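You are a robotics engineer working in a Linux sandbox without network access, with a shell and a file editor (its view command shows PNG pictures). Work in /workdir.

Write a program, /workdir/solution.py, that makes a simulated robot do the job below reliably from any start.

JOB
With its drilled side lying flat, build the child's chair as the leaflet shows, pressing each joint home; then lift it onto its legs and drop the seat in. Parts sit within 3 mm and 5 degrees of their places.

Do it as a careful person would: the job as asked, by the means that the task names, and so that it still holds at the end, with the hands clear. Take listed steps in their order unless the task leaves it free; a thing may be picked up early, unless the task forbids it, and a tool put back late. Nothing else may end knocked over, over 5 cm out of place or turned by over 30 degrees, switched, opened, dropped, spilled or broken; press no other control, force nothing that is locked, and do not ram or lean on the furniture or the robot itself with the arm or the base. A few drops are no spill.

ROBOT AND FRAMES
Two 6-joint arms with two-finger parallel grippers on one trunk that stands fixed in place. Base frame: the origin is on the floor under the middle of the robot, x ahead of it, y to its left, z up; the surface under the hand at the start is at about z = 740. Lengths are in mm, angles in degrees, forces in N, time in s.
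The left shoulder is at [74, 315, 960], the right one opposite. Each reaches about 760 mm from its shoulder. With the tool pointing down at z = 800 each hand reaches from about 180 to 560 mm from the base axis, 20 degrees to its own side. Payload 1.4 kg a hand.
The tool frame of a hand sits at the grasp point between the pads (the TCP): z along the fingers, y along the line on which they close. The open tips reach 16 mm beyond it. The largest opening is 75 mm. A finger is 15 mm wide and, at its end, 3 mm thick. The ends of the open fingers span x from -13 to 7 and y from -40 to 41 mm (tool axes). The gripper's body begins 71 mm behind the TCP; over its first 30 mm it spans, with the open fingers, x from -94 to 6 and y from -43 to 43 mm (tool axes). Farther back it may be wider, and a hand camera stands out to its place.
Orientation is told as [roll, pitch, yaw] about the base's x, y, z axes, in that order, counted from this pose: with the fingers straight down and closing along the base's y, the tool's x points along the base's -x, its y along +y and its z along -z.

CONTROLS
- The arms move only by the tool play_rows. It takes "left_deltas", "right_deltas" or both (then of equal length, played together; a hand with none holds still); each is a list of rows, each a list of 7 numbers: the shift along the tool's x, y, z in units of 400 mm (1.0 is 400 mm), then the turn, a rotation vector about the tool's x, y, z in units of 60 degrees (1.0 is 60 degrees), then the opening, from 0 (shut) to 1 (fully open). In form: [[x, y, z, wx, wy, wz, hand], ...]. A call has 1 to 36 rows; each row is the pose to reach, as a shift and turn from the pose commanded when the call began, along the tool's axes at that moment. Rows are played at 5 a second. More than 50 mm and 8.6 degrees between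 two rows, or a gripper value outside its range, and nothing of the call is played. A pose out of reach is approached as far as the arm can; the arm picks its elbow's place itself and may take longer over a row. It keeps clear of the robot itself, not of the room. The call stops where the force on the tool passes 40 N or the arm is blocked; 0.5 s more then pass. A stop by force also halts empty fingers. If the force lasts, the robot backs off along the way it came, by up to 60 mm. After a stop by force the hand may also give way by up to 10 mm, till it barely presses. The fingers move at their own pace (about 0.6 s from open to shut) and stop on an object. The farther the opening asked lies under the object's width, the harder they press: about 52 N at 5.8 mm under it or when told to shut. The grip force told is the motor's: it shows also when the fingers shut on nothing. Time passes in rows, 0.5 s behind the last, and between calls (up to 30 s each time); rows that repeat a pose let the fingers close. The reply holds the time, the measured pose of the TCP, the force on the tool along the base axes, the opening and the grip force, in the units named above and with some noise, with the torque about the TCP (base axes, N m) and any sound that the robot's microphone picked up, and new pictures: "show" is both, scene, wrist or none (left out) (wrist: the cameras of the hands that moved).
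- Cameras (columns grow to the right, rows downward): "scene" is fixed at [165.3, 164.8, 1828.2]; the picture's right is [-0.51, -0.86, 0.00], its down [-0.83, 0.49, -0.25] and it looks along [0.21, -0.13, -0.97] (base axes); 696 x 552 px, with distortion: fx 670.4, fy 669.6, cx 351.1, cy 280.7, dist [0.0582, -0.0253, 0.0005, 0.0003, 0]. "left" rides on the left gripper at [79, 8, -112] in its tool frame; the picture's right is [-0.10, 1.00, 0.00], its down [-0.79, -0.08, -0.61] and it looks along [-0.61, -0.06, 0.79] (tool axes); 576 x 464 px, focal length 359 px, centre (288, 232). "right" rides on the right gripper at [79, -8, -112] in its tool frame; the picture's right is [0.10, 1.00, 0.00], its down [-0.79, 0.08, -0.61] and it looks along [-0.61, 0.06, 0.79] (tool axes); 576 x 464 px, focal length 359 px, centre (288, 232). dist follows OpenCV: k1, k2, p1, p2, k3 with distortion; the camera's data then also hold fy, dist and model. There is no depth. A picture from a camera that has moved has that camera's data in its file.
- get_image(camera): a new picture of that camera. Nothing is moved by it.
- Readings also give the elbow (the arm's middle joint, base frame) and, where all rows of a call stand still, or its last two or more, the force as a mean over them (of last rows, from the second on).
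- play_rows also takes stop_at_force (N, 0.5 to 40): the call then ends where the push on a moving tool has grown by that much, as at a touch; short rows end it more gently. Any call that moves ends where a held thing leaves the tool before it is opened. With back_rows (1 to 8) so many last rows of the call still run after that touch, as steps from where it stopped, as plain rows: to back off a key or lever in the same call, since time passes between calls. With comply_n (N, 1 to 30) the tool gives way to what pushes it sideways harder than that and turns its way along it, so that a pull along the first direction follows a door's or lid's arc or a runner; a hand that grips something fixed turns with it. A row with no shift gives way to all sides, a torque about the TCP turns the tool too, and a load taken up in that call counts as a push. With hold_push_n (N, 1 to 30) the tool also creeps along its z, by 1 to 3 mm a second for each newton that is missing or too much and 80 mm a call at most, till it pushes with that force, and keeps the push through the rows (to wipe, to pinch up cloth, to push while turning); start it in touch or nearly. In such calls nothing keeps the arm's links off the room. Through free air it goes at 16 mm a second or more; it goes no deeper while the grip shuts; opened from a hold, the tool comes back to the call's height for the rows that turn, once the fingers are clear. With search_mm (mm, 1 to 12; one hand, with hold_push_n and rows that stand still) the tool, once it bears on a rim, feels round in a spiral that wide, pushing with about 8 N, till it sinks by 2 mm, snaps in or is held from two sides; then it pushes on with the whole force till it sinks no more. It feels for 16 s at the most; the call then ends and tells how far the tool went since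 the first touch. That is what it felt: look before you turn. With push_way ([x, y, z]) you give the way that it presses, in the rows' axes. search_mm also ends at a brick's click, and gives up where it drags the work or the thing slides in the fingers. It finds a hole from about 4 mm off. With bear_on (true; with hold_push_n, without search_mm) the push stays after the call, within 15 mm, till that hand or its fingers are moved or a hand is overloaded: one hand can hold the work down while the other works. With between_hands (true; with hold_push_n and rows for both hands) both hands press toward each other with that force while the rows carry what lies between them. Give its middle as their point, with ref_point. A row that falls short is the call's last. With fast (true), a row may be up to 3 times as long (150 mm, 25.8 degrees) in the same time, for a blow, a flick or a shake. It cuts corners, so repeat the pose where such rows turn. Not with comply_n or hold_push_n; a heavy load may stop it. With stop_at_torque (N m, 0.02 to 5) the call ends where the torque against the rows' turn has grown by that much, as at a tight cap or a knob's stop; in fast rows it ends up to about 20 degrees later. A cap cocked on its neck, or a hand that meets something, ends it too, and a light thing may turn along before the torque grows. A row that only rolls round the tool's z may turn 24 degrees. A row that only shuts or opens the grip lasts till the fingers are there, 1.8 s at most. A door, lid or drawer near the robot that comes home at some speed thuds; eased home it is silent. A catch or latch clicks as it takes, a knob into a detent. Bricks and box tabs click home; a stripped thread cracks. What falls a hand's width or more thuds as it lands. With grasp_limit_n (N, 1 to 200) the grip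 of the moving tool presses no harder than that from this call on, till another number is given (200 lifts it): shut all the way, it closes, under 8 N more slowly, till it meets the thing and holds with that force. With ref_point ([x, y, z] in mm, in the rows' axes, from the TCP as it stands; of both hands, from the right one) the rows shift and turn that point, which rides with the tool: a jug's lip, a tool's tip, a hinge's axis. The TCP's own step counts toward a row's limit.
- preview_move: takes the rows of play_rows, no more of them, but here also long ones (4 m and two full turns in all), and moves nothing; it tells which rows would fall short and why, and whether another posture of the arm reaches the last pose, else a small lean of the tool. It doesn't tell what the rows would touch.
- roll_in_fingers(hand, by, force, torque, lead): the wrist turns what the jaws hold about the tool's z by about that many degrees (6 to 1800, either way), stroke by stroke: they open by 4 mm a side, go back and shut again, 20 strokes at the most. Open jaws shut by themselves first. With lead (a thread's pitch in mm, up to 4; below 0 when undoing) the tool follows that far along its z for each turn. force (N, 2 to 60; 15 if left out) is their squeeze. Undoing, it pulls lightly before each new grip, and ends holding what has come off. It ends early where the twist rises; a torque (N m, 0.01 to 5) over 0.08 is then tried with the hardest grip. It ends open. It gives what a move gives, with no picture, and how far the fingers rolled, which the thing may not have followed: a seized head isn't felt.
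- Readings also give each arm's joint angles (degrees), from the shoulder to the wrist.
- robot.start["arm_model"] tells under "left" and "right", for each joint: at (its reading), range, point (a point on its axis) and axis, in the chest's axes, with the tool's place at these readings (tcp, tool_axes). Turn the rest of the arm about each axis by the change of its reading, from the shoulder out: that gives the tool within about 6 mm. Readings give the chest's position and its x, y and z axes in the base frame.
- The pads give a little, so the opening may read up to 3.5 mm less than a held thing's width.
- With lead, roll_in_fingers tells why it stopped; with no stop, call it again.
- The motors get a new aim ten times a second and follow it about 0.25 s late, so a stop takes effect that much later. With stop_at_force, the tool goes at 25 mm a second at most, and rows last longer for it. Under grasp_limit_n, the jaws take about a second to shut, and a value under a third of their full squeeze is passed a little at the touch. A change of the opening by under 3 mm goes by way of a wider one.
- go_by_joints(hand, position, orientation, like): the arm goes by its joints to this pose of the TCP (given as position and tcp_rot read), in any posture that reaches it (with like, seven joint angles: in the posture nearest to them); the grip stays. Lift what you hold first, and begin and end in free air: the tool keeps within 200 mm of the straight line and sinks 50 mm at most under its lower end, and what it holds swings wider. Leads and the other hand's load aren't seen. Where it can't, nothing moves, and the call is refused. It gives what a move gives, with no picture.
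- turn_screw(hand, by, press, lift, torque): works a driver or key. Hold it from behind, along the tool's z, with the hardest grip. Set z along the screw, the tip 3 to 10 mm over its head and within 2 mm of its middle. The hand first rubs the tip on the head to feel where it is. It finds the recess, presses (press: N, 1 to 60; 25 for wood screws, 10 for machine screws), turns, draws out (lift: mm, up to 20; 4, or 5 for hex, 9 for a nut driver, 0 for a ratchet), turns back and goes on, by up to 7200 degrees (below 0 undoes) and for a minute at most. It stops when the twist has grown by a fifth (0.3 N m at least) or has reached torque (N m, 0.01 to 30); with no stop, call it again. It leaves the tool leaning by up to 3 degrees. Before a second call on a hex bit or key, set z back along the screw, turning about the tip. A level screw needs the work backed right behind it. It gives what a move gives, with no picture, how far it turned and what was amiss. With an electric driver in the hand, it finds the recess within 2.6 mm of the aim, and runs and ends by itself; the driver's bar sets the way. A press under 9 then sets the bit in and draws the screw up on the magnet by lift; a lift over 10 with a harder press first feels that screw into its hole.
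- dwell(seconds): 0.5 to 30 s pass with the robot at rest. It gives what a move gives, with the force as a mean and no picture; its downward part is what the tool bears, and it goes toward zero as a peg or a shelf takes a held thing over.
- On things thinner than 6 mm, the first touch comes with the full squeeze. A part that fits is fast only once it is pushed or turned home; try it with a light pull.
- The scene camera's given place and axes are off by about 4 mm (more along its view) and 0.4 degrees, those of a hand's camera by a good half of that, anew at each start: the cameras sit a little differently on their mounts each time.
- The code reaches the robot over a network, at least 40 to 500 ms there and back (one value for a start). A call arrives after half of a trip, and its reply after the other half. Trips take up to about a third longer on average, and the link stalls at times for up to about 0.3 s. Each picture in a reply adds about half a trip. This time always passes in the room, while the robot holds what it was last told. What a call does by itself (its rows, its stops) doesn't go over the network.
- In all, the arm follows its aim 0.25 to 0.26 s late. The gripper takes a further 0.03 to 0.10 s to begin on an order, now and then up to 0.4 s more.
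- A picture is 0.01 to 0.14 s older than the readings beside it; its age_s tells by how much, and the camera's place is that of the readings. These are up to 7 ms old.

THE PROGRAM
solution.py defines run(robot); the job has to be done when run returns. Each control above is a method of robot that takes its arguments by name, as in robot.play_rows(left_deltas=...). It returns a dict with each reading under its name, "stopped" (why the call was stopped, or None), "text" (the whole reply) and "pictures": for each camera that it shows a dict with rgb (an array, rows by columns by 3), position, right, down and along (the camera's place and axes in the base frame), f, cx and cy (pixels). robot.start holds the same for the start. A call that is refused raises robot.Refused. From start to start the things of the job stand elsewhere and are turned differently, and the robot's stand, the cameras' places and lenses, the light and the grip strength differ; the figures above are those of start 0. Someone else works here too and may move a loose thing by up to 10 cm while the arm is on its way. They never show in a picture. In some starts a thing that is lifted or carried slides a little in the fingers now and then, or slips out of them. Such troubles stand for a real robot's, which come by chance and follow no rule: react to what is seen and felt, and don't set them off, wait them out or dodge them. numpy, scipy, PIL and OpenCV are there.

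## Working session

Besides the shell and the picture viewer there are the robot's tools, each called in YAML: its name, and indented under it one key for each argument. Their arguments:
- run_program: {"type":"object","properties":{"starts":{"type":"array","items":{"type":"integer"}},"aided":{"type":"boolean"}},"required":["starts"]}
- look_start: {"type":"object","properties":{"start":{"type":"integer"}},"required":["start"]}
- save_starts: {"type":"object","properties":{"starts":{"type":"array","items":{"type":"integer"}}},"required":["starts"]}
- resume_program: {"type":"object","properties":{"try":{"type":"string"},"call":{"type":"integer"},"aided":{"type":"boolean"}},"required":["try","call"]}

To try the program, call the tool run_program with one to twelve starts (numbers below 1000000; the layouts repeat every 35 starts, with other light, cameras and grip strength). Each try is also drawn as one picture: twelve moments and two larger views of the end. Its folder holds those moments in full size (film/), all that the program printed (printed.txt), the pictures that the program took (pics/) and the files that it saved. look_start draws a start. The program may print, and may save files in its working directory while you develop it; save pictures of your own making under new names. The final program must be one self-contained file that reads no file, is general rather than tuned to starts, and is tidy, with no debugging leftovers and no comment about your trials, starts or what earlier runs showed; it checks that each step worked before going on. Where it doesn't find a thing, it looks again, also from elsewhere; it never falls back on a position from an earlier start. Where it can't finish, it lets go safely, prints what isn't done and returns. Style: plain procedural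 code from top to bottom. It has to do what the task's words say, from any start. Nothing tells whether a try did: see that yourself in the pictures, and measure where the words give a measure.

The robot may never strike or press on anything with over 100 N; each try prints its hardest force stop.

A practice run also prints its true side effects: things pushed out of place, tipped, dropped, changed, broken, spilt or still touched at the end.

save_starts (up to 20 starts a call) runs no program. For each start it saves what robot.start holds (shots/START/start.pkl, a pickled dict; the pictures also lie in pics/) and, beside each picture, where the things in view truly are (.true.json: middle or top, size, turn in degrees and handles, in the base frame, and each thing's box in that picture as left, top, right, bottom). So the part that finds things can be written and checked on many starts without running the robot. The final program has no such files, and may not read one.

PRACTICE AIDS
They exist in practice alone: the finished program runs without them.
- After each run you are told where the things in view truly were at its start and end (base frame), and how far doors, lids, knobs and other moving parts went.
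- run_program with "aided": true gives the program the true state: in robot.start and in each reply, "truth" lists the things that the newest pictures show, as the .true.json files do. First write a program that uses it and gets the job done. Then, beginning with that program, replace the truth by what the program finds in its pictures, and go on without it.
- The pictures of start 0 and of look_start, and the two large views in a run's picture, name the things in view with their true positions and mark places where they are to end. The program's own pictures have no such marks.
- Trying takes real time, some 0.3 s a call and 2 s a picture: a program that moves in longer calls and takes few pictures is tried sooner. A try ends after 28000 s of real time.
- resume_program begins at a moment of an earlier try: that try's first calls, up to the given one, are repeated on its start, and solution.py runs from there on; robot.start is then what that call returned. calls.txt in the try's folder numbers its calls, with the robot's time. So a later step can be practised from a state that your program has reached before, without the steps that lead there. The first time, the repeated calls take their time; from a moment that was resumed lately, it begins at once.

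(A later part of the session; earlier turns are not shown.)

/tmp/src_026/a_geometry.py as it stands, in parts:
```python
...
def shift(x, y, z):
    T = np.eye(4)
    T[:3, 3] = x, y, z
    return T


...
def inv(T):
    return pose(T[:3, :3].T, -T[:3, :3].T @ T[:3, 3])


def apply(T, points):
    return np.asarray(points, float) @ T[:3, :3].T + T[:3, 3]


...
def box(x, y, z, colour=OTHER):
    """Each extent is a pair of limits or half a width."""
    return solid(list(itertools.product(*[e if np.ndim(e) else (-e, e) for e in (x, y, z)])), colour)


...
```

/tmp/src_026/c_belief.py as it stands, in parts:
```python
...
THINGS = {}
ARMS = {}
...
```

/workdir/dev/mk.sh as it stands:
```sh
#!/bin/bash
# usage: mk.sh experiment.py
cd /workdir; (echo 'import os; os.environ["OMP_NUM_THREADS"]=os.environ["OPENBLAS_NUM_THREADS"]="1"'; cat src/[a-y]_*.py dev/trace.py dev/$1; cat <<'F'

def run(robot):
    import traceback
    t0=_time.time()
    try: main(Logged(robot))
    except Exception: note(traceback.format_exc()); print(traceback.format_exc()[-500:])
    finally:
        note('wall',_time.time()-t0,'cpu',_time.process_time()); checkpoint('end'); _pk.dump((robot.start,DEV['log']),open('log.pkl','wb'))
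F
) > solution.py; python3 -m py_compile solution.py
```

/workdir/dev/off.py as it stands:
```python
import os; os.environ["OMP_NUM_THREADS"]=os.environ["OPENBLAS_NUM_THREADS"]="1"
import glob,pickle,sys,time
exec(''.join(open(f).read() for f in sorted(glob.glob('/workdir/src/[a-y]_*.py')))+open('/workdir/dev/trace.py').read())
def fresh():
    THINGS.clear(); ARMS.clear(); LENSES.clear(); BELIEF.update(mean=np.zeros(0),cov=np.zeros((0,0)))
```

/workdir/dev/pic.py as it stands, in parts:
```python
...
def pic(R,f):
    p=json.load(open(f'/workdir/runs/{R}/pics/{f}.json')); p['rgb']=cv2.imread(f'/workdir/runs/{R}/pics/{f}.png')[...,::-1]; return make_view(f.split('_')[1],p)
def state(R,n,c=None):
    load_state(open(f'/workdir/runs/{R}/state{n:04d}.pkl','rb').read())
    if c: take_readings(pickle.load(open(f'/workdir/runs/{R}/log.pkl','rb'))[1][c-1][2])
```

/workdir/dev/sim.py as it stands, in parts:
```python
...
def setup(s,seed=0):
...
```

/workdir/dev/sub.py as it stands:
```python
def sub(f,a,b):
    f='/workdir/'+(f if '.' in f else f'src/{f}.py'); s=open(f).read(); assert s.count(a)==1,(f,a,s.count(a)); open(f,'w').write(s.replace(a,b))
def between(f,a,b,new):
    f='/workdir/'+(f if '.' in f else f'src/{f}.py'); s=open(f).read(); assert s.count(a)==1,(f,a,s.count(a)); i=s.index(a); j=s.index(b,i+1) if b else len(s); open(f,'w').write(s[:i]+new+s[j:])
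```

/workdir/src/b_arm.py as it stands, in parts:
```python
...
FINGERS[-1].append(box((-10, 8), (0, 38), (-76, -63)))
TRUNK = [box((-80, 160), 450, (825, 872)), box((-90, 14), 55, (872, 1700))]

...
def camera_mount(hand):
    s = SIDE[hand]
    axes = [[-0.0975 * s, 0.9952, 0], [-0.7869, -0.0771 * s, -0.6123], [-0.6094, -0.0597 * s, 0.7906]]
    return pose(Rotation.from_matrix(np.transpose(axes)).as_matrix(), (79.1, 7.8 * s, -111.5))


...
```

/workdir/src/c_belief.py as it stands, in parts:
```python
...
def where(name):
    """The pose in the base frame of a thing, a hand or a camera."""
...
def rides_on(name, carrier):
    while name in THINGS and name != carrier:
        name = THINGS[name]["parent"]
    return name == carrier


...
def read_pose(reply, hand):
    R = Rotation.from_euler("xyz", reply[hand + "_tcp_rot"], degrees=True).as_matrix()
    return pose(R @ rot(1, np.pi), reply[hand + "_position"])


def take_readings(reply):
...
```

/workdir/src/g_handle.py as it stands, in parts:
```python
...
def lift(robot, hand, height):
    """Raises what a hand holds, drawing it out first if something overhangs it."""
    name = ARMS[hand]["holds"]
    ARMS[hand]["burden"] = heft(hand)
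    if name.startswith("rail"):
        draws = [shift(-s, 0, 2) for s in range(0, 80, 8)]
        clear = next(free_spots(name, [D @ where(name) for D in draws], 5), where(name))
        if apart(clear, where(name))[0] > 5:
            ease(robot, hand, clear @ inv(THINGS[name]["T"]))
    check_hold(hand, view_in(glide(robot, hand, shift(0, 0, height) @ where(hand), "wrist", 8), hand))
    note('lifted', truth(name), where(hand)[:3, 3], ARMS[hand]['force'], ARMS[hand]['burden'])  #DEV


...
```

View /workdir/v/m.png

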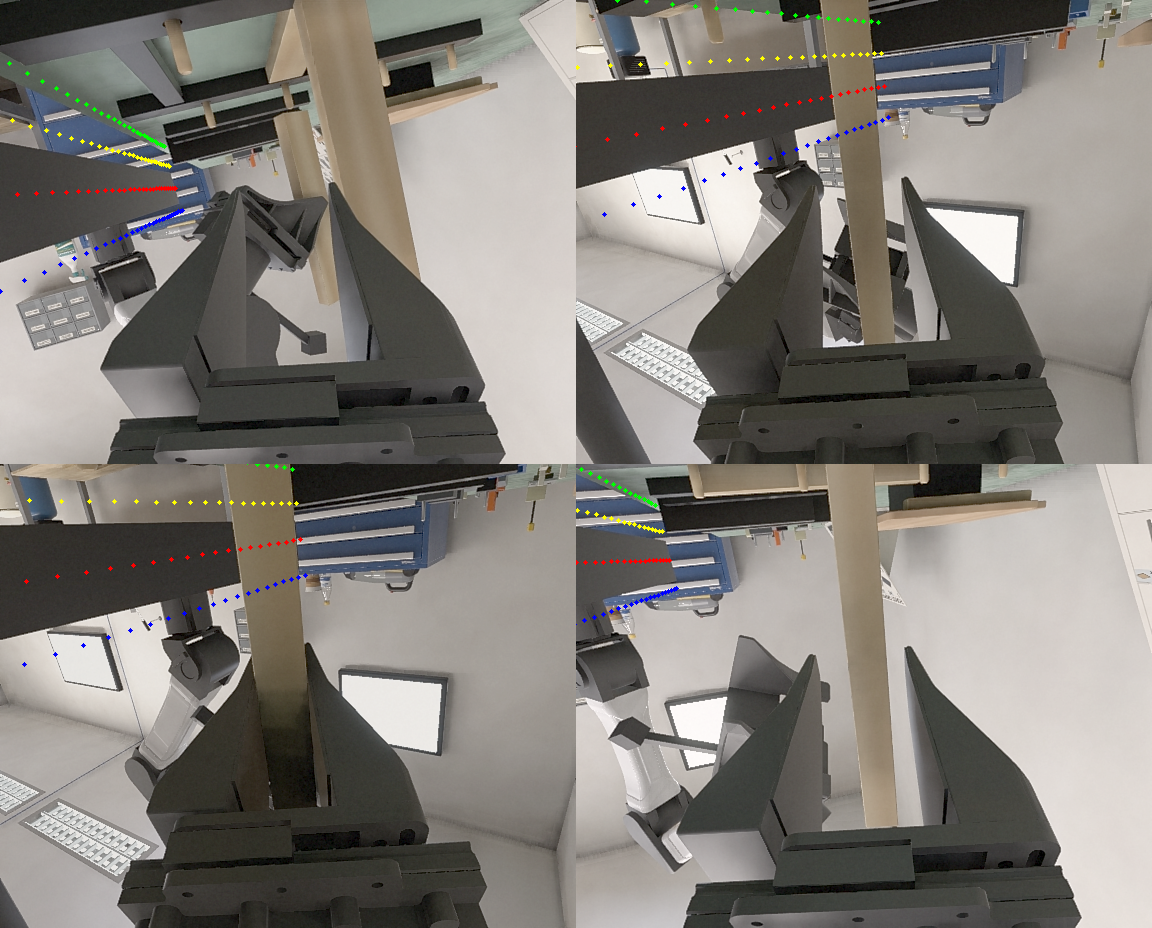

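```bash
cd /workdir; cat dev/pic.py; cat dev/trace.py; cat dev/full.py; ls runs/026_start46/state*
```

```text
exec(open('/workdir/dev/off.py').read())
import json
os.makedirs('/tmp/t5',exist_ok=True); os.chdir('/tmp/t5')
def pic(R,f):
    p=json.load(open(f'/workdir/runs/{R}/pics/{f}.json')); p['rgb']=cv2.imread(f'/workdir/runs/{R}/pics/{f}.png')[...,::-1]; return make_view(f.split('_')[1],p)
def state(R,n,c=None):
    load_state(open(f'/workdir/runs/{R}/state{n:04d}.pkl','rb').read())
    if c: take_readings(pickle.load(open(f'/workdir/runs/{R}/log.pkl','rb'))[1][c-1][2])
import pickle as _pk, time as _time
DEV={'n':0,'log':[],'draw':True,'out':None,'t':0}
np.set_printoptions(precision=2,suppress=True,linewidth=220)
def note(*a):
    if DEV['out'] is None: DEV['out']=open('notes.txt','w',buffering=1)
    print(f"[{DEV['t']:.0f}s c{len(DEV['log'])}]",*[(round(float(x),2) if isinstance(x,(float,np.floating)) else x) for x in a],file=DEV['out'])
def trace_view(view,shares):
    DEV['n']+=1
    note('  view',DEV['n'],view['camera'],len(shares),' '.join(f'{k}:{v:.2f}' for k,v in shares.items() if (v<.7 and THINGS[k]['parent']!='tray') or THINGS[k]['parent'] in ARMS))
    if not DEV['draw']: return
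    names=[n for n in bodies() if THINGS[n]['solids'][0]['colour']!=OTHER]
    im=cv2.resize((255*(view['rgb']/255)**.7).astype('u1'),None,fx=1.5,fy=1.5,interpolation=cv2.INTER_CUBIC)[...,::-1].copy()
    if names:
        l=outline(view,names)
        if len(l['X']):
            t,g=find_edges(view,l['pixels'],l['normals'],l['kind'],3)
            for p,ok in zip(l['pixels'],g&(abs(t)<1.5)): cv2.circle(im,tuple(int(x) for x in (((p+.5)*1.5-.5)*16)),14,(0,255,0) if ok else (0,0,255),-1,cv2.LINE_AA,4)
    cv2.imwrite(f"v{DEV['n']:03d}_{view['camera']}.jpg",im,[cv2.IMWRITE_JPEG_QUALITY,85])
def dump_state():
    return _pk.dumps(({k:{a:b for a,b in v.items() if a!='solids'} for k,v in THINGS.items()},{k:solid_key(v['solids']) for k,v in THINGS.items()},ARMS,LENSES,BELIEF,globals().get('JOB')))
def _named(): return dict(FRAME=FRAME,DOWEL=DOWEL,TRAY=TRAY,SEAT=SEAT,TRUNK=TRUNK,SEAT_STAND=SEAT_STAND,**{f'R{w}':v for w,v in RAILS.items()})
def solid_key(s):
    for k,v in _named().items():
        if s is v: return k
    return s
def load_state(b):
    t,s,a,l,be,j=_pk.loads(b); THINGS.clear(); THINGS.update(t); ARMS.update({h:dict({'adrift':False,'spare':17},**v) for h,v in a.items()}); LENSES.update(l); BELIEF.update(be)
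    if j is not None: JOB.update(j)
    for k in t: THINGS[k]['solids']=_named()[s[k]] if isinstance(s[k],str) else s[k]
def checkpoint(tag=''):
    note('CHECKPOINT',tag); open(f"state{len(DEV['log']):04d}.pkl",'wb').write(dump_state())
class Logged:
    def __init__(s,r): s.r=r; s.start=r.start; s.Refused=r.Refused
    def __getattr__(s,k):
        def f(**kw):
            r=getattr(s.r,k)(**kw); DEV['t']=r.get('time',DEV['t']); DEV['log'].append((k,kw,{a:b for a,b in r.items() if a!='pictures'}))
            if r.get('truth'): DEV['truth']=r['truth']
            ex=[l for l in r['text'].split('\n') if not l.startswith(('time','left_','right_','chest','left joints','right joints','stops so far'))]
            if ex and k!='get_image': note('   >>',' | '.join(ex))
            return r
        return f
def truth(name):
    T=where(name); key={'dowel':'dowel','lower':'left side','upper':'right side','seat':'drop-in','tray':'zzz'}.get(name.split()[0]) or {36:'pine',18:'thin',48:'wide'}[RAIL_WIDTHS[int(name[-1])]]
    c=[t for t in DEV.get('truth',[]) if key in t['name']]
    if not c: return '|-'
    t=min(c,key=lambda t:np.linalg.norm(t['centre']-T[:3,3]))
    if np.linalg.norm(t['centre']-T[:3,3])>30 and ' ' in name: return '|-'
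    return f"|{name} T{[int(x) for x in t['centre']]} y{t['yaw']:.0f} t{t['tilt']} d{(T[:3,3]-t['centre']).round(1)}"
def resume(robot,path):
    load_state(open('/workdir/runs/'+path,'rb').read()); take_readings(robot.start)
main = run
runs/026_start46/state0020.pkl
runs/026_start46/state0033.pkl
runs/026_start46/state0047.pkl
runs/026_start46/state0060.pkl
runs/026_start46/state0073.pkl
runs/026_start46/state0086.pkl
runs/026_start46/state0099.pkl
runs/026_start46/state0129.pkl
runs/026_start46/state0160.pkl
runs/026_start46/state0192.pkl
runs/026_start46/state0223.pkl
runs/026_start46/state0261.pkl
runs/026_start46/state0305.pkl
runs/026_start46/state0323.pkl
runs/026_start46/state0339.pkl
runs/026_start46/state0352.pkl
runs/026_start46/state0365.pkl
runs/026_start46/state0380.pkl
runs/026_start46/state0394.pkl
runs/026_start46/state0399.pkl
runs/026_start46/state0408.pkl
runs/026_start46/state0413.pkl
runs/026_start46/state0447.pkl
runs/026_start46/state0475.pkl
runs/026_start46/state0488.pkl
runs/026_start46/state0495.pkl
runs/026_start46/state0505.pkl
runs/026_start46/state0506.pkl
```

```bash
cd /workdir; cat src/a_geometry.py src/f_look.py
```

```text
"""Builds the child's chair on its side, stands it on its legs and drops the seat in.

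One Kalman filter holds the places of all parts and the errors of the arms and cameras. It is
fed by matching the parts' outlines with the edges in the pictures. Lengths are mm, angles rad.
"""
import contextlib
import itertools

import cv2
import numpy as np
from scipy.spatial import ConvexHull
from scipy.spatial.transform import Rotation

DEG = np.pi / 180
TABLE = 740.0
UP = np.array([0.0, 0.0, 1.0])
RANDOM = np.random.default_rng(0)


class Mishap(Exception):
    """A step did not work out."""


# ---------------------------------------------------------------- geometry


def rot(axis, angle):
    c, s = np.cos(angle), np.sin(angle)
    if axis == 0:
        return np.array([[1, 0, 0], [0, c, -s], [0, s, c]])
    if axis == 1:
        return np.array([[c, 0, s], [0, 1, 0], [-s, 0, c]])
    return np.array([[c, -s, 0], [s, c, 0], [0, 0, 1]])


def pose(R, p=(0, 0, 0)):
    T = np.eye(4)
    T[:3, :3], T[:3, 3] = R, p
    return T


def shift(x, y, z):
    T = np.eye(4)
    T[:3, 3] = x, y, z
    return T


def turns(n):
    """A full turn about z in n equal steps."""
    return [pose(rot(2, 2 * np.pi * k / n)) for k in range(n)]


def inv(T):
    return pose(T[:3, :3].T, -T[:3, :3].T @ T[:3, 3])


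def apply(T, points):
    return np.asarray(points, float) @ T[:3, :3].T + T[:3, 3]


def twist(v):
    """The pose that a shift v[:3] and a rotation vector v[3:] make."""
    return pose(cv2.Rodrigues(np.array(v[3:], float))[0], v[:3])


def untwist(T):
    return np.r_[T[:3, 3], Rotation.from_matrix(T[:3, :3]).as_rotvec()]


def adjoint(T):
    """Carries a small motion from the frame T into the frame that T is given in."""
    x, y, z = T[:3, 3]
    A = np.zeros((6, 6))
    A[:3, :3] = A[3:, 3:] = T[:3, :3]
    A[:3, 3:] = np.array([[0, -z, y], [z, 0, -x], [-y, x, 0]]) @ T[:3, :3]
    return A


def apart(A, B):
    """Distance and angle between two poses."""
    v = untwist(inv(A) @ B)
    return np.linalg.norm(v[:3]), np.linalg.norm(v[3:])


def heading(T):
    return np.arctan2(T[1, 0], T[0, 0])


def wrapped(angle, period=2 * np.pi):
    return (angle + period / 2) % period - period / 2


# ---------------------------------------------------------------- shapes

MAT, DARK, PALE, CARD, OTHER = range(5)


def solid(corners, colour):
    """A convex body: its faces, its edges and points strung along these."""
    corners = np.array(corners, float)
    planes = np.unique(ConvexHull(corners).equations.round(5) + 0.0, axis=0)
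    on = np.abs(corners @ planes[:, :3].T + planes[:, 3]) < 0.03
    edges, points = [], []
    for a, b in itertools.combinations(range(len(planes)), 2):
        ends = np.flatnonzero(on[:, a] & on[:, b])
        if len(ends) == 2:
            p, q = corners[ends]
            edges.append((*ends, a, b))
            points.append(np.linspace(p, q, min(int(np.linalg.norm(q - p) / 7), 60) + 2))
    middle = corners.mean(0)
    return {"corners": corners, "planes": planes, "edges": np.array(edges), "colour": colour,
            "points": np.unique(np.vstack(points), axis=0), "middle": middle,
            "radius": np.linalg.norm(corners - middle, axis=1).max()}


def box(x, y, z, colour=OTHER):
    """Each extent is a pair of limits or half a width."""
    return solid(list(itertools.product(*[e if np.ndim(e) else (-e, e) for e in (x, y, z)])), colour)


def turned(profile, colour, x=0, y=0):
    """A round body from (radius, height) pairs."""
    return solid([(x + r * np.cos(a), y + r * np.sin(a), z)
                  for r, z in profile for a in np.arange(12) * np.pi / 6], colour)


# A side frame: x from the feet to the top of the back, y towards the chair's front.
FRAME = [box(200, (-110, -82.1), 9, DARK), box((-200, -10), (82.1, 110), 9, DARK),
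         box((-46.1, -10.1), 82.1, (-7, 8.1), PALE), box((-154.8, -135.2), 82.1, (-7.8, 7.2), DARK)]
HOLES = np.array([(-28, 96), (-28, -96), (-115, 96), (-115, -96), (85, -96), (168, -96)], float)
RAIL_WIDTHS = (36, 36, 18, 18, 48, 48)
RAILS = {w: [box(w / 2, 9, 110, PALE if w == 36 else DARK)] for w in RAIL_WIDTHS}
DOWEL = [turned([(3, -20), (4.05, -18.5), (4.05, 18.5), (3, 20)], PALE)]
SOCKETS = np.array(list(itertools.product((-45, 0, 45), (-48, -16, 16, 48))), float)
TRAY = [box(65, 68, (3.5, 4.8), CARD)] + [turned([(9, 4), (9, 21)], CARD, x, y) for x, y in SOCKETS]
# The seat: x towards the chair's back, the origin in the middle of its top.
SEAT = [solid([(x, s * y, z) for x, y in ((-112, 123), (-107, 128), (83.5, 128)) for s in (-1, 1) for z in (-9, 0)], PALE),
        box((83.5, 112), 108, (-9, 0), PALE), box(78, (92, 109), (-23, -9)), box(78, (-109, -92), (-23, -9))]
SEAT_STAND = [box(48, 55, (-69, -9))]

# ---------------------------------------------------------------- looking around

JOB = {"setbacks": 0}
SURVEY = (((15, -8, 98, 78, 0, 0), (-30, -20, 112, 80, 0, 0)), ((-20, -15, 105, 80, 0, 0), (-3, -20, 112, 80, 0, 0)),
          ((-50, 0, 90, 75, 0, 0), (-20, 12, 80, 80, 0, 70)), ((-35, 12, 80, 80, 0, 70), (-25, 12, 80, 80, 0, -70)),
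          ((-15, 12, 80, 80, 0, -70), (20, -15, 105, 80, 0, 0)), ((60, -25, 85, 70, 0, 0), (45, 5, 85, 75, 0, 0)),
          ((100, -25, 85, 70, 0, 0), (-100, -25, 85, 70, 0, 0)), ((0, -40, 100, 80, 0, 0), (0, -40, 100, 80, 0, 0)))


def picture(robot, camera):
    return make_view(camera, robot.get_image(camera=camera)["pictures"][camera])


def view_in(reply, camera):
    return make_view(camera, reply["pictures"][camera])


def viewpoint(hand, points, distance, way):
    """Joint readings from which a hand's camera sees the points unhindered, looking about along way."""
    target, around, load = np.mean(points, axis=0), obstacles(hand), cargo(hand)
    shapes = [(where(n), THINGS[n]["solids"]) for n in bodies()] + present_arm(PARTNER[hand])
    for count, stretch, margin in ((700, 1.45, 55), (1500, 1.6, 42), (3000, 1.7, 30)):
        options = []
        for _ in range(count):
            yaw, lean, roll = RANDOM.uniform((-70, -25, -110), (70, 80, 110)) * DEG
            T, far = tool_pose((0, 0, 0), bearing(hand, target) + yaw, lean, roll), distance * RANDOM.uniform(0.95, stretch) ** 2
            sight = T[:3, :3] @ rot(0, RANDOM.uniform(-1, 1) * (55 - margin) * DEG) @ (-0.34, 0, 0.94)
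            T[:3, 3] = target - far * sight - T[:3, :3] @ THINGS[hand + " camera"]["T"][:3, 3]
            q = inverse(hand, T)
            if leeway(q) > 6 * DEG:
                cost = np.linalg.norm(sight - way) + np.log(far) + 0.08 * np.abs(q - ARMS[hand]["q"]).sum()
                options.append((cost, T, target - far * sight))
        for _, T, eye in sorted(options, key=lambda option: option[0]):
            q = joints_for(hand, T)
            if clearance(hand, q, around, margin, load) >= margin and (cast(shapes, eye, points - eye)[0] > 0.93).mean() > 0.6:
                return q
    return None


def downward(yaw, dip):
    return np.array([np.cos(yaw) * np.cos(dip), np.sin(yaw) * np.cos(dip), -np.sin(dip)])


def look_at(robot, hand, points, distance, swerve=0.0, dip=55 * DEG):
    """Takes a hand's camera to where it sees the points. Gives the view, or None."""
    points = np.atleast_2d(points)
    q = viewpoint(hand, points, distance, downward(bearing(hand, points[0]) + swerve, dip))
    return None if q is None else view_in(travel(robot, hand, q, "wrist"), hand)


def discover(views, name, solids, rests, turn, allowed):
    """Enters a thing where the views show it, unless it is known already."""
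    if name not in bodies():
        put(name, np.eye(4), np.zeros(6), solids=solids)
        T = best_fit(views, name, rests, turn, allowed)
        if T is None:
            THINGS[name]["lost"] = True
        else:
            put(name, T, lying(6, 1.5))
    return name in bodies()


def convex(mask):
    image = np.zeros(mask.shape, np.uint8)
    cv2.fillConvexPoly(image, cv2.convexHull(cv2.findNonZero(mask.astype(np.uint8))), 1)
    return image > 0


def calibrate(replies):
    """Learns from the wrist pictures of earlier replies, beginning with those that show the most."""
    shots = []
    for reply, hand in itertools.product(replies, SIDE):
        take_readings(reply)
        view = view_in(reply, hand)
        if THINGS[hand + " camera"].get("sighted", 0) < 3:
            THINGS[hand + " camera"]["sighted"] = THINGS[hand + " camera"].get("sighted", 0) + sight_fingers(view)
        shots.append((outline(view, parts_known())["weight"].sum(), reply, view))
    for _, reply, view in sorted(shots, key=lambda shot: -shot[0]):
        take_readings(reply)
        track(view)
    take_readings(replies[-1])
    return [view for _, _, view in shots]


def plug_marks(views, name):
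    """How pale a frame is at its holes: plugs show on the side that has none."""
    pale = []
    for view in views:
        seen, pixels = in_picture(view, apply(inv(view["T"]) @ where(name), np.c_[HOLES, np.full(6, 9)][None]))
        pale.extend(sample(view["kinds"], pixels)[seen & (sample(view["hidden"].astype(np.uint8), pixels) == 0), PALE])
    return np.mean(pale)


def enter_dowels(views):
    """The tray is nearly square: its dowels tell which way it lies."""
    def wood(T):
        masks = [silhouette(view, [(T @ shift(x, y, 25), DOWEL) for x, y in SOCKETS]) & ~view["hidden"] for view in views]
        return sum((view["kinds"][..., 3] * mask).sum() for view, mask in zip(views, masks)) / sum(m.sum() for m in masks)

    note('tray', [wood(where("tray") @ S) for S in turns(4)[:2]])  #DEV
    put("tray", max((where("tray") @ S for S in turns(4)[:2]), key=wood), lying(3, 1))
    for k, (x, y) in enumerate(SOCKETS):
        put(f"dowel {k}", shift(x, y, 25), spread(0.3, 0.5), "tray", DOWEL)


def enter_room(mat):
    """Notes the table's near edge and fences off all beyond the parts that is not bare mat."""
    parts = grown(footprint([(where(n), THINGS[n]["solids"]) for n in parts_known()]), 22)
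    free = ~grown(~grown(mat | parts, 8), 8)
    JOB["table"], JOB["edge"] = convex(mat), GRID[np.argmax(mat.sum(1) > 40), 0, 0]
    first = np.searchsorted(GRID[:, 0, 0], JOB["edge"] + 150)
    ends = GRID[first + np.argmin(np.vstack([free[first:-1], np.zeros(free.shape[1], bool)]), axis=0), 0, 0]
    strips = [(ends[k:k + 10].min(), GRID[0, k, 1]) for k in range(0, len(ends), 10) if ends[k:k + 10].min() > JOB["edge"] + 160]
    runs = [np.array(list(run)).T for _, run in itertools.groupby(strips, lambda strip: (strip[0] // 30, strip[1] // 140))]
    fence = [box((x.min(), 900), (y[0], y[-1] + 20), (TABLE, 1000)) for x, y in runs]
    used, foreign = GRID[0, parts.any(0), 1], GRID[0, ~free[first - 40:first + 80].all(0), 1]
    fence += [box((JOB["edge"], 900), y, (TABLE, TABLE + 70))
              for y in ((-900, max(foreign[foreign < used[0]], default=-760)), (min(foreign[foreign > used[-1]], default=660), 900))]
    put("room", np.eye(4), np.zeros(6), solids=fence)
    note('edge', JOB['edge'], [tuple(s['corners'][0, :2].astype(int).tolist()) for s in fence], fence[-2]['corners'][-1, 1])  #DEV


def digest(start, replies):
    """Finds all parts, and the errors of the arms, from the pictures of the survey."""
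    views = [merged_scene([start] + replies)]
    for _ in range(2):
        table = convex(mat_map(views))
        for name, solids, height in (("seat", SEAT, 69), ("lower", FRAME, 9), ("upper", FRAME, 9)):
            discover(views, name, solids, [S @ shift(0, 0, TABLE + height) for S in turns(8)], np.pi / 4, table)
        if not parts_known():
            raise Mishap("no part of the chair is in sight")
        track(views[0])
        del views[1:]
        views += calibrate(replies)
        if len(parts_known()) == 3:
            break
    table = convex(mat_map(views))
    discover([v for v in views if v["camera"] != "right"], "tray", TRAY, [shift(0, 0, TABLE)], np.pi / 2, table)
    for k in (4, 5, 0, 1, 2, 3):
        rest = pose(rot(1, np.pi / 2), (0, 0, TABLE + RAIL_WIDTHS[k] / 2))
        discover([v for v in views if v["camera"] != "left"], f"rail {k}", RAILS[RAIL_WIDTHS[k]], [rest], np.pi, table)
    return views


def survey(robot):
    """Looks at the table from several sides, and from further ones if something is missing."""
    begin_belief(robot.start)
    for offset in (0, 12, -12):
        replies = []
        for joints in SURVEY:
            rows = {hand: list(rows_along(hand, [ARMS[hand]["aim"], (q + offset * np.eye(6)[0]) * DEG], 44))
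                    for hand, q in zip(SIDE, joints)}
            replies.append(play(robot, {hand: aims + aims[-1:] * SETTLING_ROWS for hand, aims in rows.items()}, "both"))
        _pk.dump((robot.start, replies), open('survey.pkl', 'wb'))  #DEV
        views = digest(robot.start, replies)
        missing = [name for name, thing in THINGS.items() if thing["lost"]]
        if not missing:
            break
    else:
        raise Mishap("not found: " + ", ".join(missing))
    conclude(views)


def conclude(views):
    note('plugs', plug_marks(views, "lower"), plug_marks(views, "upper"))  #DEV
    if plug_marks(views, "lower") > plug_marks(views, "upper"):
        THINGS["lower"], THINGS["upper"] = THINGS["upper"], THINGS["lower"]
    for k in range(6):
        relabel(f"rail {k}", pose(rot(0, np.pi * (where(f"rail {k}")[0, 2] > 0))))
    enter_dowels([view for view in views if view["camera"] == "left"])
    enter_room(mat_map(views))
    put("seat stand", where("seat"), np.zeros(6), solids=SEAT_STAND)


def sees(view, name):
    """Whether a view shows a thing, a part fixed to it or the holder of a dowel about where it is expected."""
    shares = track(view)
    if is_dowel(name) and shares.get(THINGS[name]["parent"], 0) >= 0.5:
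        return True
    return shares.get(name, max((share for part, share in shares.items() if rides_on(part, name)), default=0)) >= 0.5


def look_from_above(robot, point, distance, swerve=0.0):
    """A view of a point from the nearer hand that can have one."""
    for hand in sorted(SIDE, key=lambda hand: np.linalg.norm(point - shoulder(hand))):
        park(robot, PARTNER[hand])
        view = look_at(robot, hand, point + 20 * UP, distance, swerve, 65 * DEG)
        if view:
            return view
    return picture(robot, "scene")


def ways_to_lie(name):
    """The poses in which a thing may rest, how far it may be turned from these, and its symmetries."""
    solids = THINGS[name]["solids"]
    if solids is DOWEL or name.startswith("rail"):
        rests = [pose(rot(1, np.pi / 2)) @ S for S in turns(4)[:2]] if name.startswith("rail") else [pose(rot(1, np.pi / 2)), np.eye(4)]
        return ([shift(0, 0, TABLE - apply(T, solids[0]["corners"])[:, 2].min()) @ T for T in rests], np.pi,
                [np.eye(4), pose(rot(0, np.pi))])
    if solids is TRAY:
        return [shift(0, 0, TABLE)], np.pi / 2, turns(4)
    return [S @ shift(0, 0, TABLE + (69 if solids is SEAT else 9)) for S in turns(8)], np.pi / 4, turns(1)


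def find_again(robot, name, scene):
    """Looks for a loose thing, first about where it was, then all over the table."""
    last, (rests, turn, symmetries) = where(name), ways_to_lie(name)
    views, allowed = [scene], grown(JOB["table"], 20)
    for radius, swerve in ((160, 0), (300, 0.8), (1500, -0.8)):
        views.append(look_from_above(robot, last[:3, 3], 300, swerve))
        track(views[-1])
        if THINGS["upper"]["parent"] == name:
            T = best_slide(views, name, min(radius, 300))
        else:
            T = best_fit(views, name, rests, turn, allowed & (np.linalg.norm(GRID - last[:2, 3], axis=2) < radius))
        if T is not None:
            put(name, min((T @ S for S in symmetries), key=lambda T: apart(T, last)[1]), lying(4, 2))
            found = sees(look_from_above(robot, T[:3, 3], 230, -swerve), name)
            note('found again', name, found, last[:3, 3], where(name)[:3, 3], truth(name))  #DEV
            if found:
                return
            allowed &= np.linalg.norm(GRID - T[:2, 3], axis=2) > 15
            THINGS[name]["lost"] = True


def review(robot):
    """Looks over the table with the arms out of the way, and finds what is no longer where it was."""
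    for hand in SIDE:
        park(robot, hand)
    loose = [name for name in parts_known() if THINGS[name]["parent"] is None]
    for name in loose:
        loosen(name, lying(3, 1))
    scene = picture(robot, "scene")
    shares = track(scene)
    for name in loose:
        THINGS[name]["lost"] = THINGS[name]["suspect"] or shares.get(name, 1) < 0.5
    for name in sorted((name for name in THINGS if THINGS[name]["lost"]), key=lambda name: -THINGS[name]["solids"][0]["radius"]):
        find_again(robot, name, scene)
```

```bash
cd /workdir; cat > /tmp/drawplate2.py <<'F'
exec(open('/workdir/dev/pic.py').read())
R='026_start46'
log=pickle.load(open(f'/workdir/runs/{R}/log.pkl','rb'))[1]
ims=[]
for f in ('179_left','172_left','208_left','213_left'):
    state(R,505)
    d=json.load(open(f'/workdir/runs/{R}/pics/{f}.json'))
    best=min(range(len(log)),key=lambda c: np.linalg.norm((read_pose(log[c][2],'left')@camera_mount('left'))[:3,3]-d['position']) if 'left_tcp_rot' in log[c][2] else 1e9)
    take_readings(log[best][2])
    T=where('left camera'); print(best,T[:3,3],d['position'])
    im=cv2.imread(f'/workdir/runs/{R}/pics/{f}.png'); im=(255*(im/255.)**0.6).astype(np.uint8)
    for z,col in ((780,(0,255,0)),(800,(0,255,255)),(860,(0,0,255)),(872,(255,0,0))):
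        for y in range(-440,441,20):
            c=apply(inv(T),(160,y,z))
            if c[2]<30: continue
            u,v=c[:2]/c[2]*d['f']+(d['cx'],d['cy'])
            cv2.circle(im,(int(u),int(v)),2,col,-1)
    ims.append(im)
cv2.imwrite('/workdir/v/m.png',np.vstack([np.hstack(ims[:2]),np.hstack(ims[2:])]))
F
python3 /tmp/drawplate2.py
```

```text
147 [447.1   88.5  808.02] [440.8, 80.1, 811.5]
138 [425.21  46.88 820.09] [419.5, 37.5, 825.9]
173 [270.44 268.58 852.5 ] [268.5, 266.9, 854.5]
178 [269.63 290.84 869.26] [266.5, 290.5, 869.1]
```

View /workdir/v/m.png

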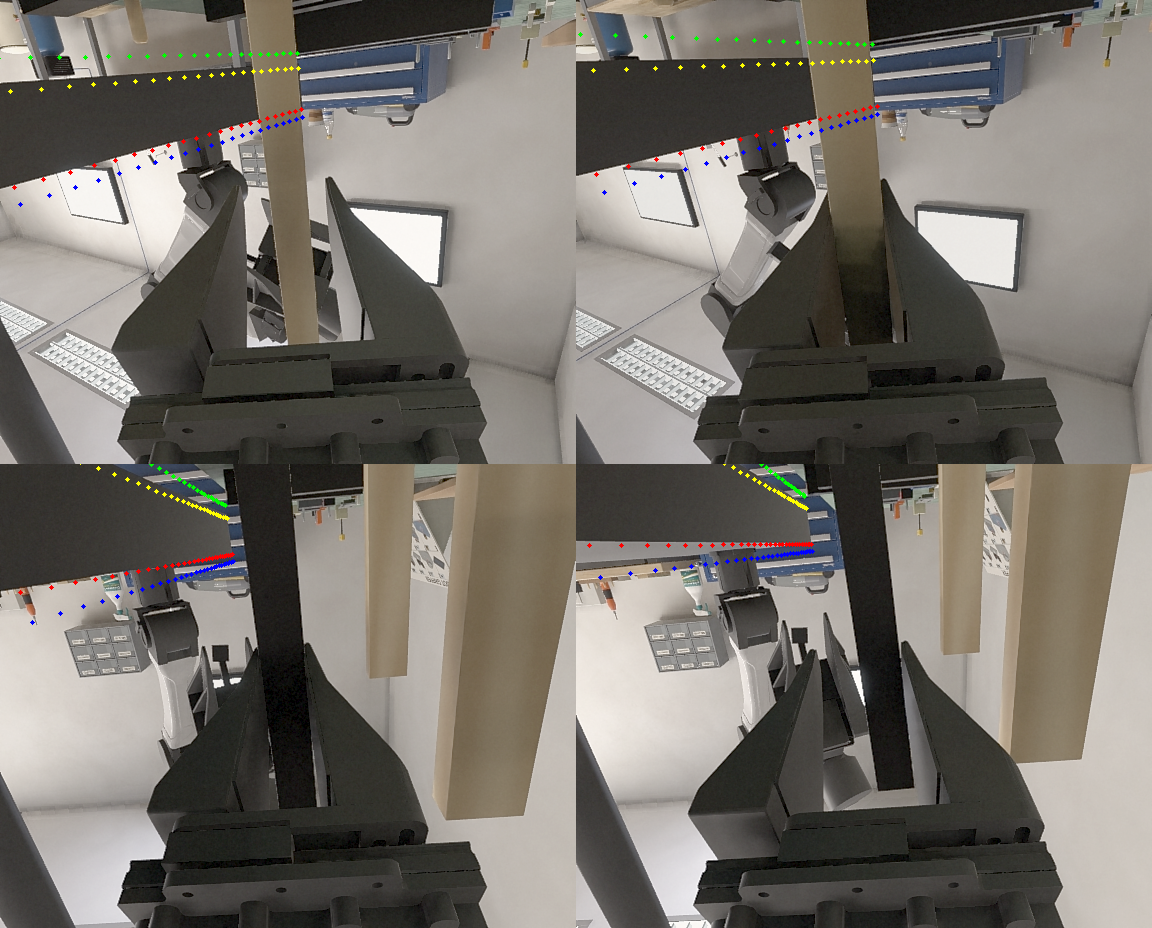

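```bash
cd /workdir; cat dev/sim.py dev/fake.py dev/off.py; cat dev/endsim.py dev/endall.sh /tmp/all.sh
```

```text
exec(open('/workdir/dev/off.py').read())
sys.path.insert(0,'/workdir/dev'); from layouts import layout
os.makedirs('/tmp/sim',exist_ok=True); os.chdir('/tmp/sim')
START=pickle.load(open('/workdir/shots/0/start.pkl','rb'))
np.set_printoptions(precision=0)
def setup(s,seed=0):
    rng=np.random.default_rng(s*100+seed); fresh(); JOB.clear(); JOB['setbacks']=0; begin_belief(START); L=layout(s)
    g=lambda k:[t for t in sorted(L,key=lambda t:-t['centre'][1]) if k in t['name']]
    P=lambda t:pose(rot(2,(t['yaw']+90)*DEG),t['centre'])
    ox,oy=np.array(g('drop-in')[0]['centre'][:2])-(575,-280); Z=np.zeros(6)
    for h in SIDE:
        a=ARMS[h]; BELIEF['mean'][a['at']][:6]=rng.normal(size=6)*(.7,.7,.7,2,2,2)*DEG; a.update(q=REST[h],aim=REST[h],terms=error_terms(h,REST[h],0))
    put('seat',shift(575+ox,-280+oy,809),Z,solids=SEAT); put('lower',P(g('left side')[0]),Z,solids=FRAME)
    for _ in range(200):
        put('upper',pose(rot(2,0),(378+ox+rng.uniform(-30,30),262+oy+rng.uniform(0,8),749)),Z,solids=FRAME)
        if gap_between(placed([(where('upper'),FRAME)]),placed([(where('lower'),FRAME)]),10)>=10: break
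    put('tray',shift(494+ox,330+oy,740),Z,solids=TRAY)
    for k,(x,y) in enumerate(SOCKETS): put(f'dowel {k}',shift(x,y,25),Z,'tray',DOWEL)
    for k in range(6):
        if k<2: T=P(g('pine')[k]); y=T[1,3]
        else: y-=rng.uniform(42,62); T=pose(rot(2,rng.normal()*3*DEG),(308+ox+rng.uniform(-32,32),y,740+RAIL_WIDTHS[k]/2))
        put(f'rail {k}',T@pose(rot(1,-np.pi/2)),Z,solids=RAILS[RAIL_WIDTHS[k]])
    put('room',np.eye(4),Z,solids=[box((645+ox,1000),(-100+oy,430+oy),(740,1000)),box((850+ox,1000),(-700,700),(740,1000)),box((150+ox,900),(-900,-626+oy),(740,810)),box((150+ox,900),(520+oy,900),(740,810))])
    put('seat stand',where('seat'),Z,solids=SEAT_STAND)
    JOB['edge']=150+ox; JOB['table']=(GRID[...,0]>150+ox)&(GRID[...,1]<520+oy)
    return ox,oy
exec(open('/workdir/dev/sim.py').read())
import collections
ROWS=[0]
def play(robot,aims,show='none',**o):
    for h,rows in aims.items():
        a=ARMS[h]; prev=a['aim']
        for q in rows:
            d,an=apart(forward(h,prev),forward(h,q)); prev=q
            assert d<50 and an<8.6*DEG,('step',d,an/DEG)
        a['aim']=q=rows[-1]
        for _ in range(6): q=q+a['aim']-aim_at(h,q)
        a.update(q=q,terms=error_terms(h,q,0),gap=a['opening'] or WIDTH[0]); ROWS[0]+=len(rows)+5
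    return {'short':False}
WIDTH=[0]; _grasp=grasp
def grasp(robot,plan,*a): WIDTH[0]=plan.get('width'); return _grasp(robot,plan,*a)
_release=release
def release(*a,**k): r=_release(*a,**k); WIDTH[0]=0; return r
def track(view,names=None): return {n:1 for n in THINGS}
def view_in(r,c): return {'camera':c}
def picture(r,c): return {'camera':c}
def doubt(*a): return np.zeros(3)
_press=press
def press(*a): HEARD['snap']=True; return _press(*a)
import types; FAKE=types.SimpleNamespace(Refused=KeyError)
def checkpoint(t=''): pass
PLANS=[]
def note(*a):
    if 'plan' in a[0]: PLANS.append(a)
    if a[0]=='way?': PLANS.append(('','x')+a[2:])
def trial(s,steps,seed=0,verbose=False):
    setup(s,seed); PLANS.clear(); ROWS[0]=0; t=time.time(); res='ok'
    try:
        for f,*a in steps: f(None,*a)
    except Mishap as e: res=f'FAIL {f.__name__} {a} {e}'
    fl=lambda p:next((f'{x:.1f}' for x in p if isinstance(x,float)),'')
    print(s,where('lower')[:2,3],res,f'{time.time()-t:.0f}s sim {ROWS[0]/5:.0f}',' '.join(p[1][0]+''.join(x[0].upper() for x in p if isinstance(x,str) and x in SIDE)+fl(p) for p in PLANS),flush=True)
    if verbose:
        for p in PLANS: print('  ',*p)
_route=route
def route(hand,goal,*a):
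    try: return _route(hand,goal,*a)
    except Mishap:
        pickle.dump((dump_state(),hand,goal),open(f'/tmp/sim/route{int(time.time()*10)%100000}.pkl','wb')); raise
import os; os.environ["OMP_NUM_THREADS"]=os.environ["OPENBLAS_NUM_THREADS"]="1"
import glob,pickle,sys,time
exec(''.join(open(f).read() for f in sorted(glob.glob('/workdir/src/[a-y]_*.py')))+open('/workdir/dev/trace.py').read())
def fresh():
    THINGS.clear(); ARMS.clear(); LENSES.clear(); BELIEF.update(mean=np.zeros(0),cov=np.zeros((0,0)))
exec(open('/workdir/dev/fake.py').read())
import io
def cheat(r):
    for h in SIDE: park(r,h)
    for k in range(6):
        put(f'rail {k}',rail_place(k),np.zeros(6),'lower')
        for top in (0,1): b,S,_=socket(k,top); put(f'dowel {k+6*top}',S,np.zeros(6),b)
    put('upper',UPPER_PLACE,np.zeros(6),'lower')
def chair(T=None):
    T=where('lower') if T is None else T; return apply(T,(0,0,119))[:2],round(np.arctan2(T[1,1],T[0,1])/DEG-90)%360
def review(r):
    for h in SIDE: park(r,h)
    for t in THINGS.values(): t['suspect']=False
def prep(s,seed):
    global RANDOM
    RANDOM=np.random.default_rng(s); setup(s,seed); lay_out_side(None); cheat(None); PLANS.clear()
if __name__=='__main__':
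  for a in sys.argv[1:]:
    seed,s=divmod(int(a),35); t=time.time(); prep(s,seed); o=io.StringIO(); at=where('lower')[:2,3]
    TRIES=2
    with contextlib.redirect_stdout(o): ok=persist(FAKE,stand_up) and persist(FAKE,drop_seat_in); stand_back(FAKE)
    fl=lambda p:next((f'{x:.1f}' for x in p if isinstance(x,float)),'')
    print(a,s,at,int(JOB['edge']),'ok' if ok else 'FAIL',f'{time.time()-t:.0f}s',*chair(),' '.join(p[1][0]+''.join(x[0].upper() for x in p if isinstance(x,str) and x in SIDE)+fl(p) for p in PLANS if p[1]!='x'),o.getvalue().replace('\n',' ').replace('Setback: ','')[:150],flush=True)
#!/bin/bash
echo "$@" | xargs -n 2 -P 2 python3 /workdir/dev/endsim.py 2>&1
#!/bin/bash
# all.sh mode layouts...
m=$1; shift; a=(); b=(); i=0; for s in "$@"; do if ((i%2)); then b+=($s); else a+=($s); fi; i=$((i+1)); done
python3 /tmp/a.py $m ${a[@]} > /tmp/o1.txt 2>&1 & python3 /tmp/a.py $m ${b[@]} > /tmp/o2.txt 2>&1; wait; cat /tmp/o1.txt /tmp/o2.txt | sed -E 's/ j[LR]0\.[0-9]//g'
```

```bash
cd /workdir; cat > /tmp/q.py <<'F'
exec(open('/workdir/dev/sim.py').read())
for s in range(35):
    ox,oy=setup(s)
    fx=lambda n:min(apply(where(n),x['corners'])[:,0].min() for x in THINGS[n]['solids'])
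    print(s,int(ox),int(oy),'lower feet',int(fx('lower')),'rails',int(fx('rail 0')),int(fx('rail 1')))
F
python3 /tmp/q.py; cat dev/layouts.py; cat /tmp/a.py
```

```text
0 0 0 lower feet 216 rails 192 191
1 0 -100 lower feet 198 rails 224 199
2 0 0 lower feet 211 rails 272 198
3 100 -50 lower feet 301 rails 304 307
4 50 -100 lower feet 241 rails 258 265
5 0 -100 lower feet 172 rails 204 190
6 100 0 lower feet 277 rails 304 300
7 0 -100 lower feet 211 rails 222 205
8 50 -150 lower feet 229 rails 233 248
9 50 -50 lower feet 260 rails 254 262
10 100 -150 lower feet 273 rails 290 308
11 0 50 lower feet 175 rails 167 208
12 100 -50 lower feet 268 rails 294 286
13 0 -50 lower feet 212 rails 204 224
14 0 -100 lower feet 189 rails 178 204
15 100 -100 lower feet 317 rails 313 323
16 100 50 lower feet 288 rails 305 304
17 100 -50 lower feet 289 rails 304 317
18 100 0 lower feet 292 rails 292 310
19 100 0 lower feet 276 rails 304 320
20 0 -50 lower feet 209 rails 184 172
21 0 50 lower feet 203 rails 203 165
22 0 -50 lower feet 216 rails 222 200
23 100 -50 lower feet 268 rails 288 323
24 0 0 lower feet 165 rails 204 177
25 50 -50 lower feet 241 rails 244 220
26 50 -50 lower feet 281 rails 262 272
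27 0 -50 lower feet 214 rails 208 198
28 100 0 lower feet 290 rails 316 304
29 0 0 lower feet 210 rails 204 187
30 0 -150 lower feet 170 rails 194 222
31 100 -150 lower feet 292 rails 307 304
32 50 0 lower feet 245 rails 273 223
33 0 0 lower feet 174 rails 194 221
34 50 -150 lower feet 215 rails 230 266
import json,glob,numpy as np
def layout(s):
    out={}
    for f in glob.glob(f'/workdir/shots/{s}/pics/*.true.json'):
        d=json.load(open(f))
        for t in d['things']: out[(t['name'],tuple(t['centre']))]=t
    return list(out.values())
if __name__=='__main__':
  for s in range(35):
    L=layout(s); f=lambda k:' '.join(f"({t['centre'][0]:.0f},{t['centre'][1]:.0f},{t['yaw']+90:.0f})" for t in sorted(L,key=lambda t:-t['centre'][1]) if k in t['name'])
    print(s,'L',f('left side'),'U',f('right side'),'S',f('drop-in'),'P',f('pine'),'T',f('thin'),'W',f('wide'))
exec(open('/workdir/dev/fake.py').read())
def cheat(r):
    for h in SIDE: park(r,h)
    for k in range(6):
        put(f'rail {k}',rail_place(k),np.zeros(6),'lower')
        for top in (0,1): b,S,_=socket(k,top); put(f'dowel {k+6*top}',S,np.zeros(6),b)
def show(r): print('   chair',apply(where('lower'),(0,0,119))[:2],round(np.arctan2(where('lower')[1,1],where('lower')[0,1])/DEG-90)%360)
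build=[(fit_dowel,k,False) for k in (5,4,1,3,0,2)]+[(fit_rail,k) for k in (0,1,2,3,5,4)]+[(fit_dowel,k,True) for k in (5,4,1,3,0,2)]
steps=[(lay_out_side,)]+(build if sys.argv[1]=='all' else [(cheat,)])+[(fit_upper,)]+[(press_joint,k) for k in (0,2,3,1,4,5)]+[(stand_up,),(show,),(drop_seat_in,)]
for s in map(int,sys.argv[2:]): trial(s,steps,verbose=len(sys.argv)==3)
```

```bash
cd /workdir; python3 - <<'F'
exec(open('/workdir/dev/sub.py').read())
sub('b_arm','box((-80, 160), 450, (825, 872))','box((-80, 160), 450, (795, 872))')
sub('g_handle','''    if name.startswith("rail"):
        draws = [shift(-s, 0, 2) for s in range(0, 80, 8)]
''','''    if ARMS[hand]["source"][0] is None and not rides_on("upper", "lower"):
        draws = [shift(way * s, 0, 2) for s in range(0, 80, 8) for way in (-1, 1)]
''')
F
cat dev/sum.sh; dev/mk.sh full.py; timeout 560 dev/endall.sh 10 12 14 16 18 19 21 22 23 24
```

```text
#!/bin/bash
for d in /workdir/runs/$1_*; do echo "== $(basename $d)"; grep -E "STIR|SLID|SETBACK|ASTRAY|Trace|Error|>> stop|thud|found again|seat pushed|pressed|wall|REVIEW \['" $d/notes.txt | cut -c1-${2:-170}; done
14 14 [400. -83.] 150 ok 113s [462. 223.] 86 lR1.9 sR1.0 
10 10 [ 428. -132.] 250 ok 116s [483. 193.] 82 lR1.7 sR0.9 
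16 16 [392.  40.] 250 ok 113s [540. 390.] 80 lL1.3 sL1.7 
12 12 [428. -66.] 250 ok 118s [548.   3.] 40 lR0.4 lL1.8 sR1.5 
21 21 [380.  70.] 150 ok 84s [465. 128.] 109 lL0.5 lR1.6 sR1.3 
18 18 [392.  26.] 250 ok 97s [536.  61.] 48 lL1.5 sR1.3 
22 22 [422. -29.] 150 ok 73s [468. 262.] 102 lL0.7 lL1.7 sR1.3 
19 19 [404.   2.] 250 ok 90s [563. 340.] 84 lL1.8 sR1.0 
23 23 [416. -36.] 250 ok 78s [492. 247.] 105 lL0.7 lL1.2 sR0.9 
24 24 [392.   7.] 150 ok 85s [483.  68.] 99 lL0.5 lR1.7 sR1.6 
```

```bash
cd /workdir; sed -i 's/"STIR|SLID/"AMISS|AGAIN|heard.*pop|STIR|SLID/' dev/sum.sh; dev/mk.sh full.py
```

```text
(no output)
```

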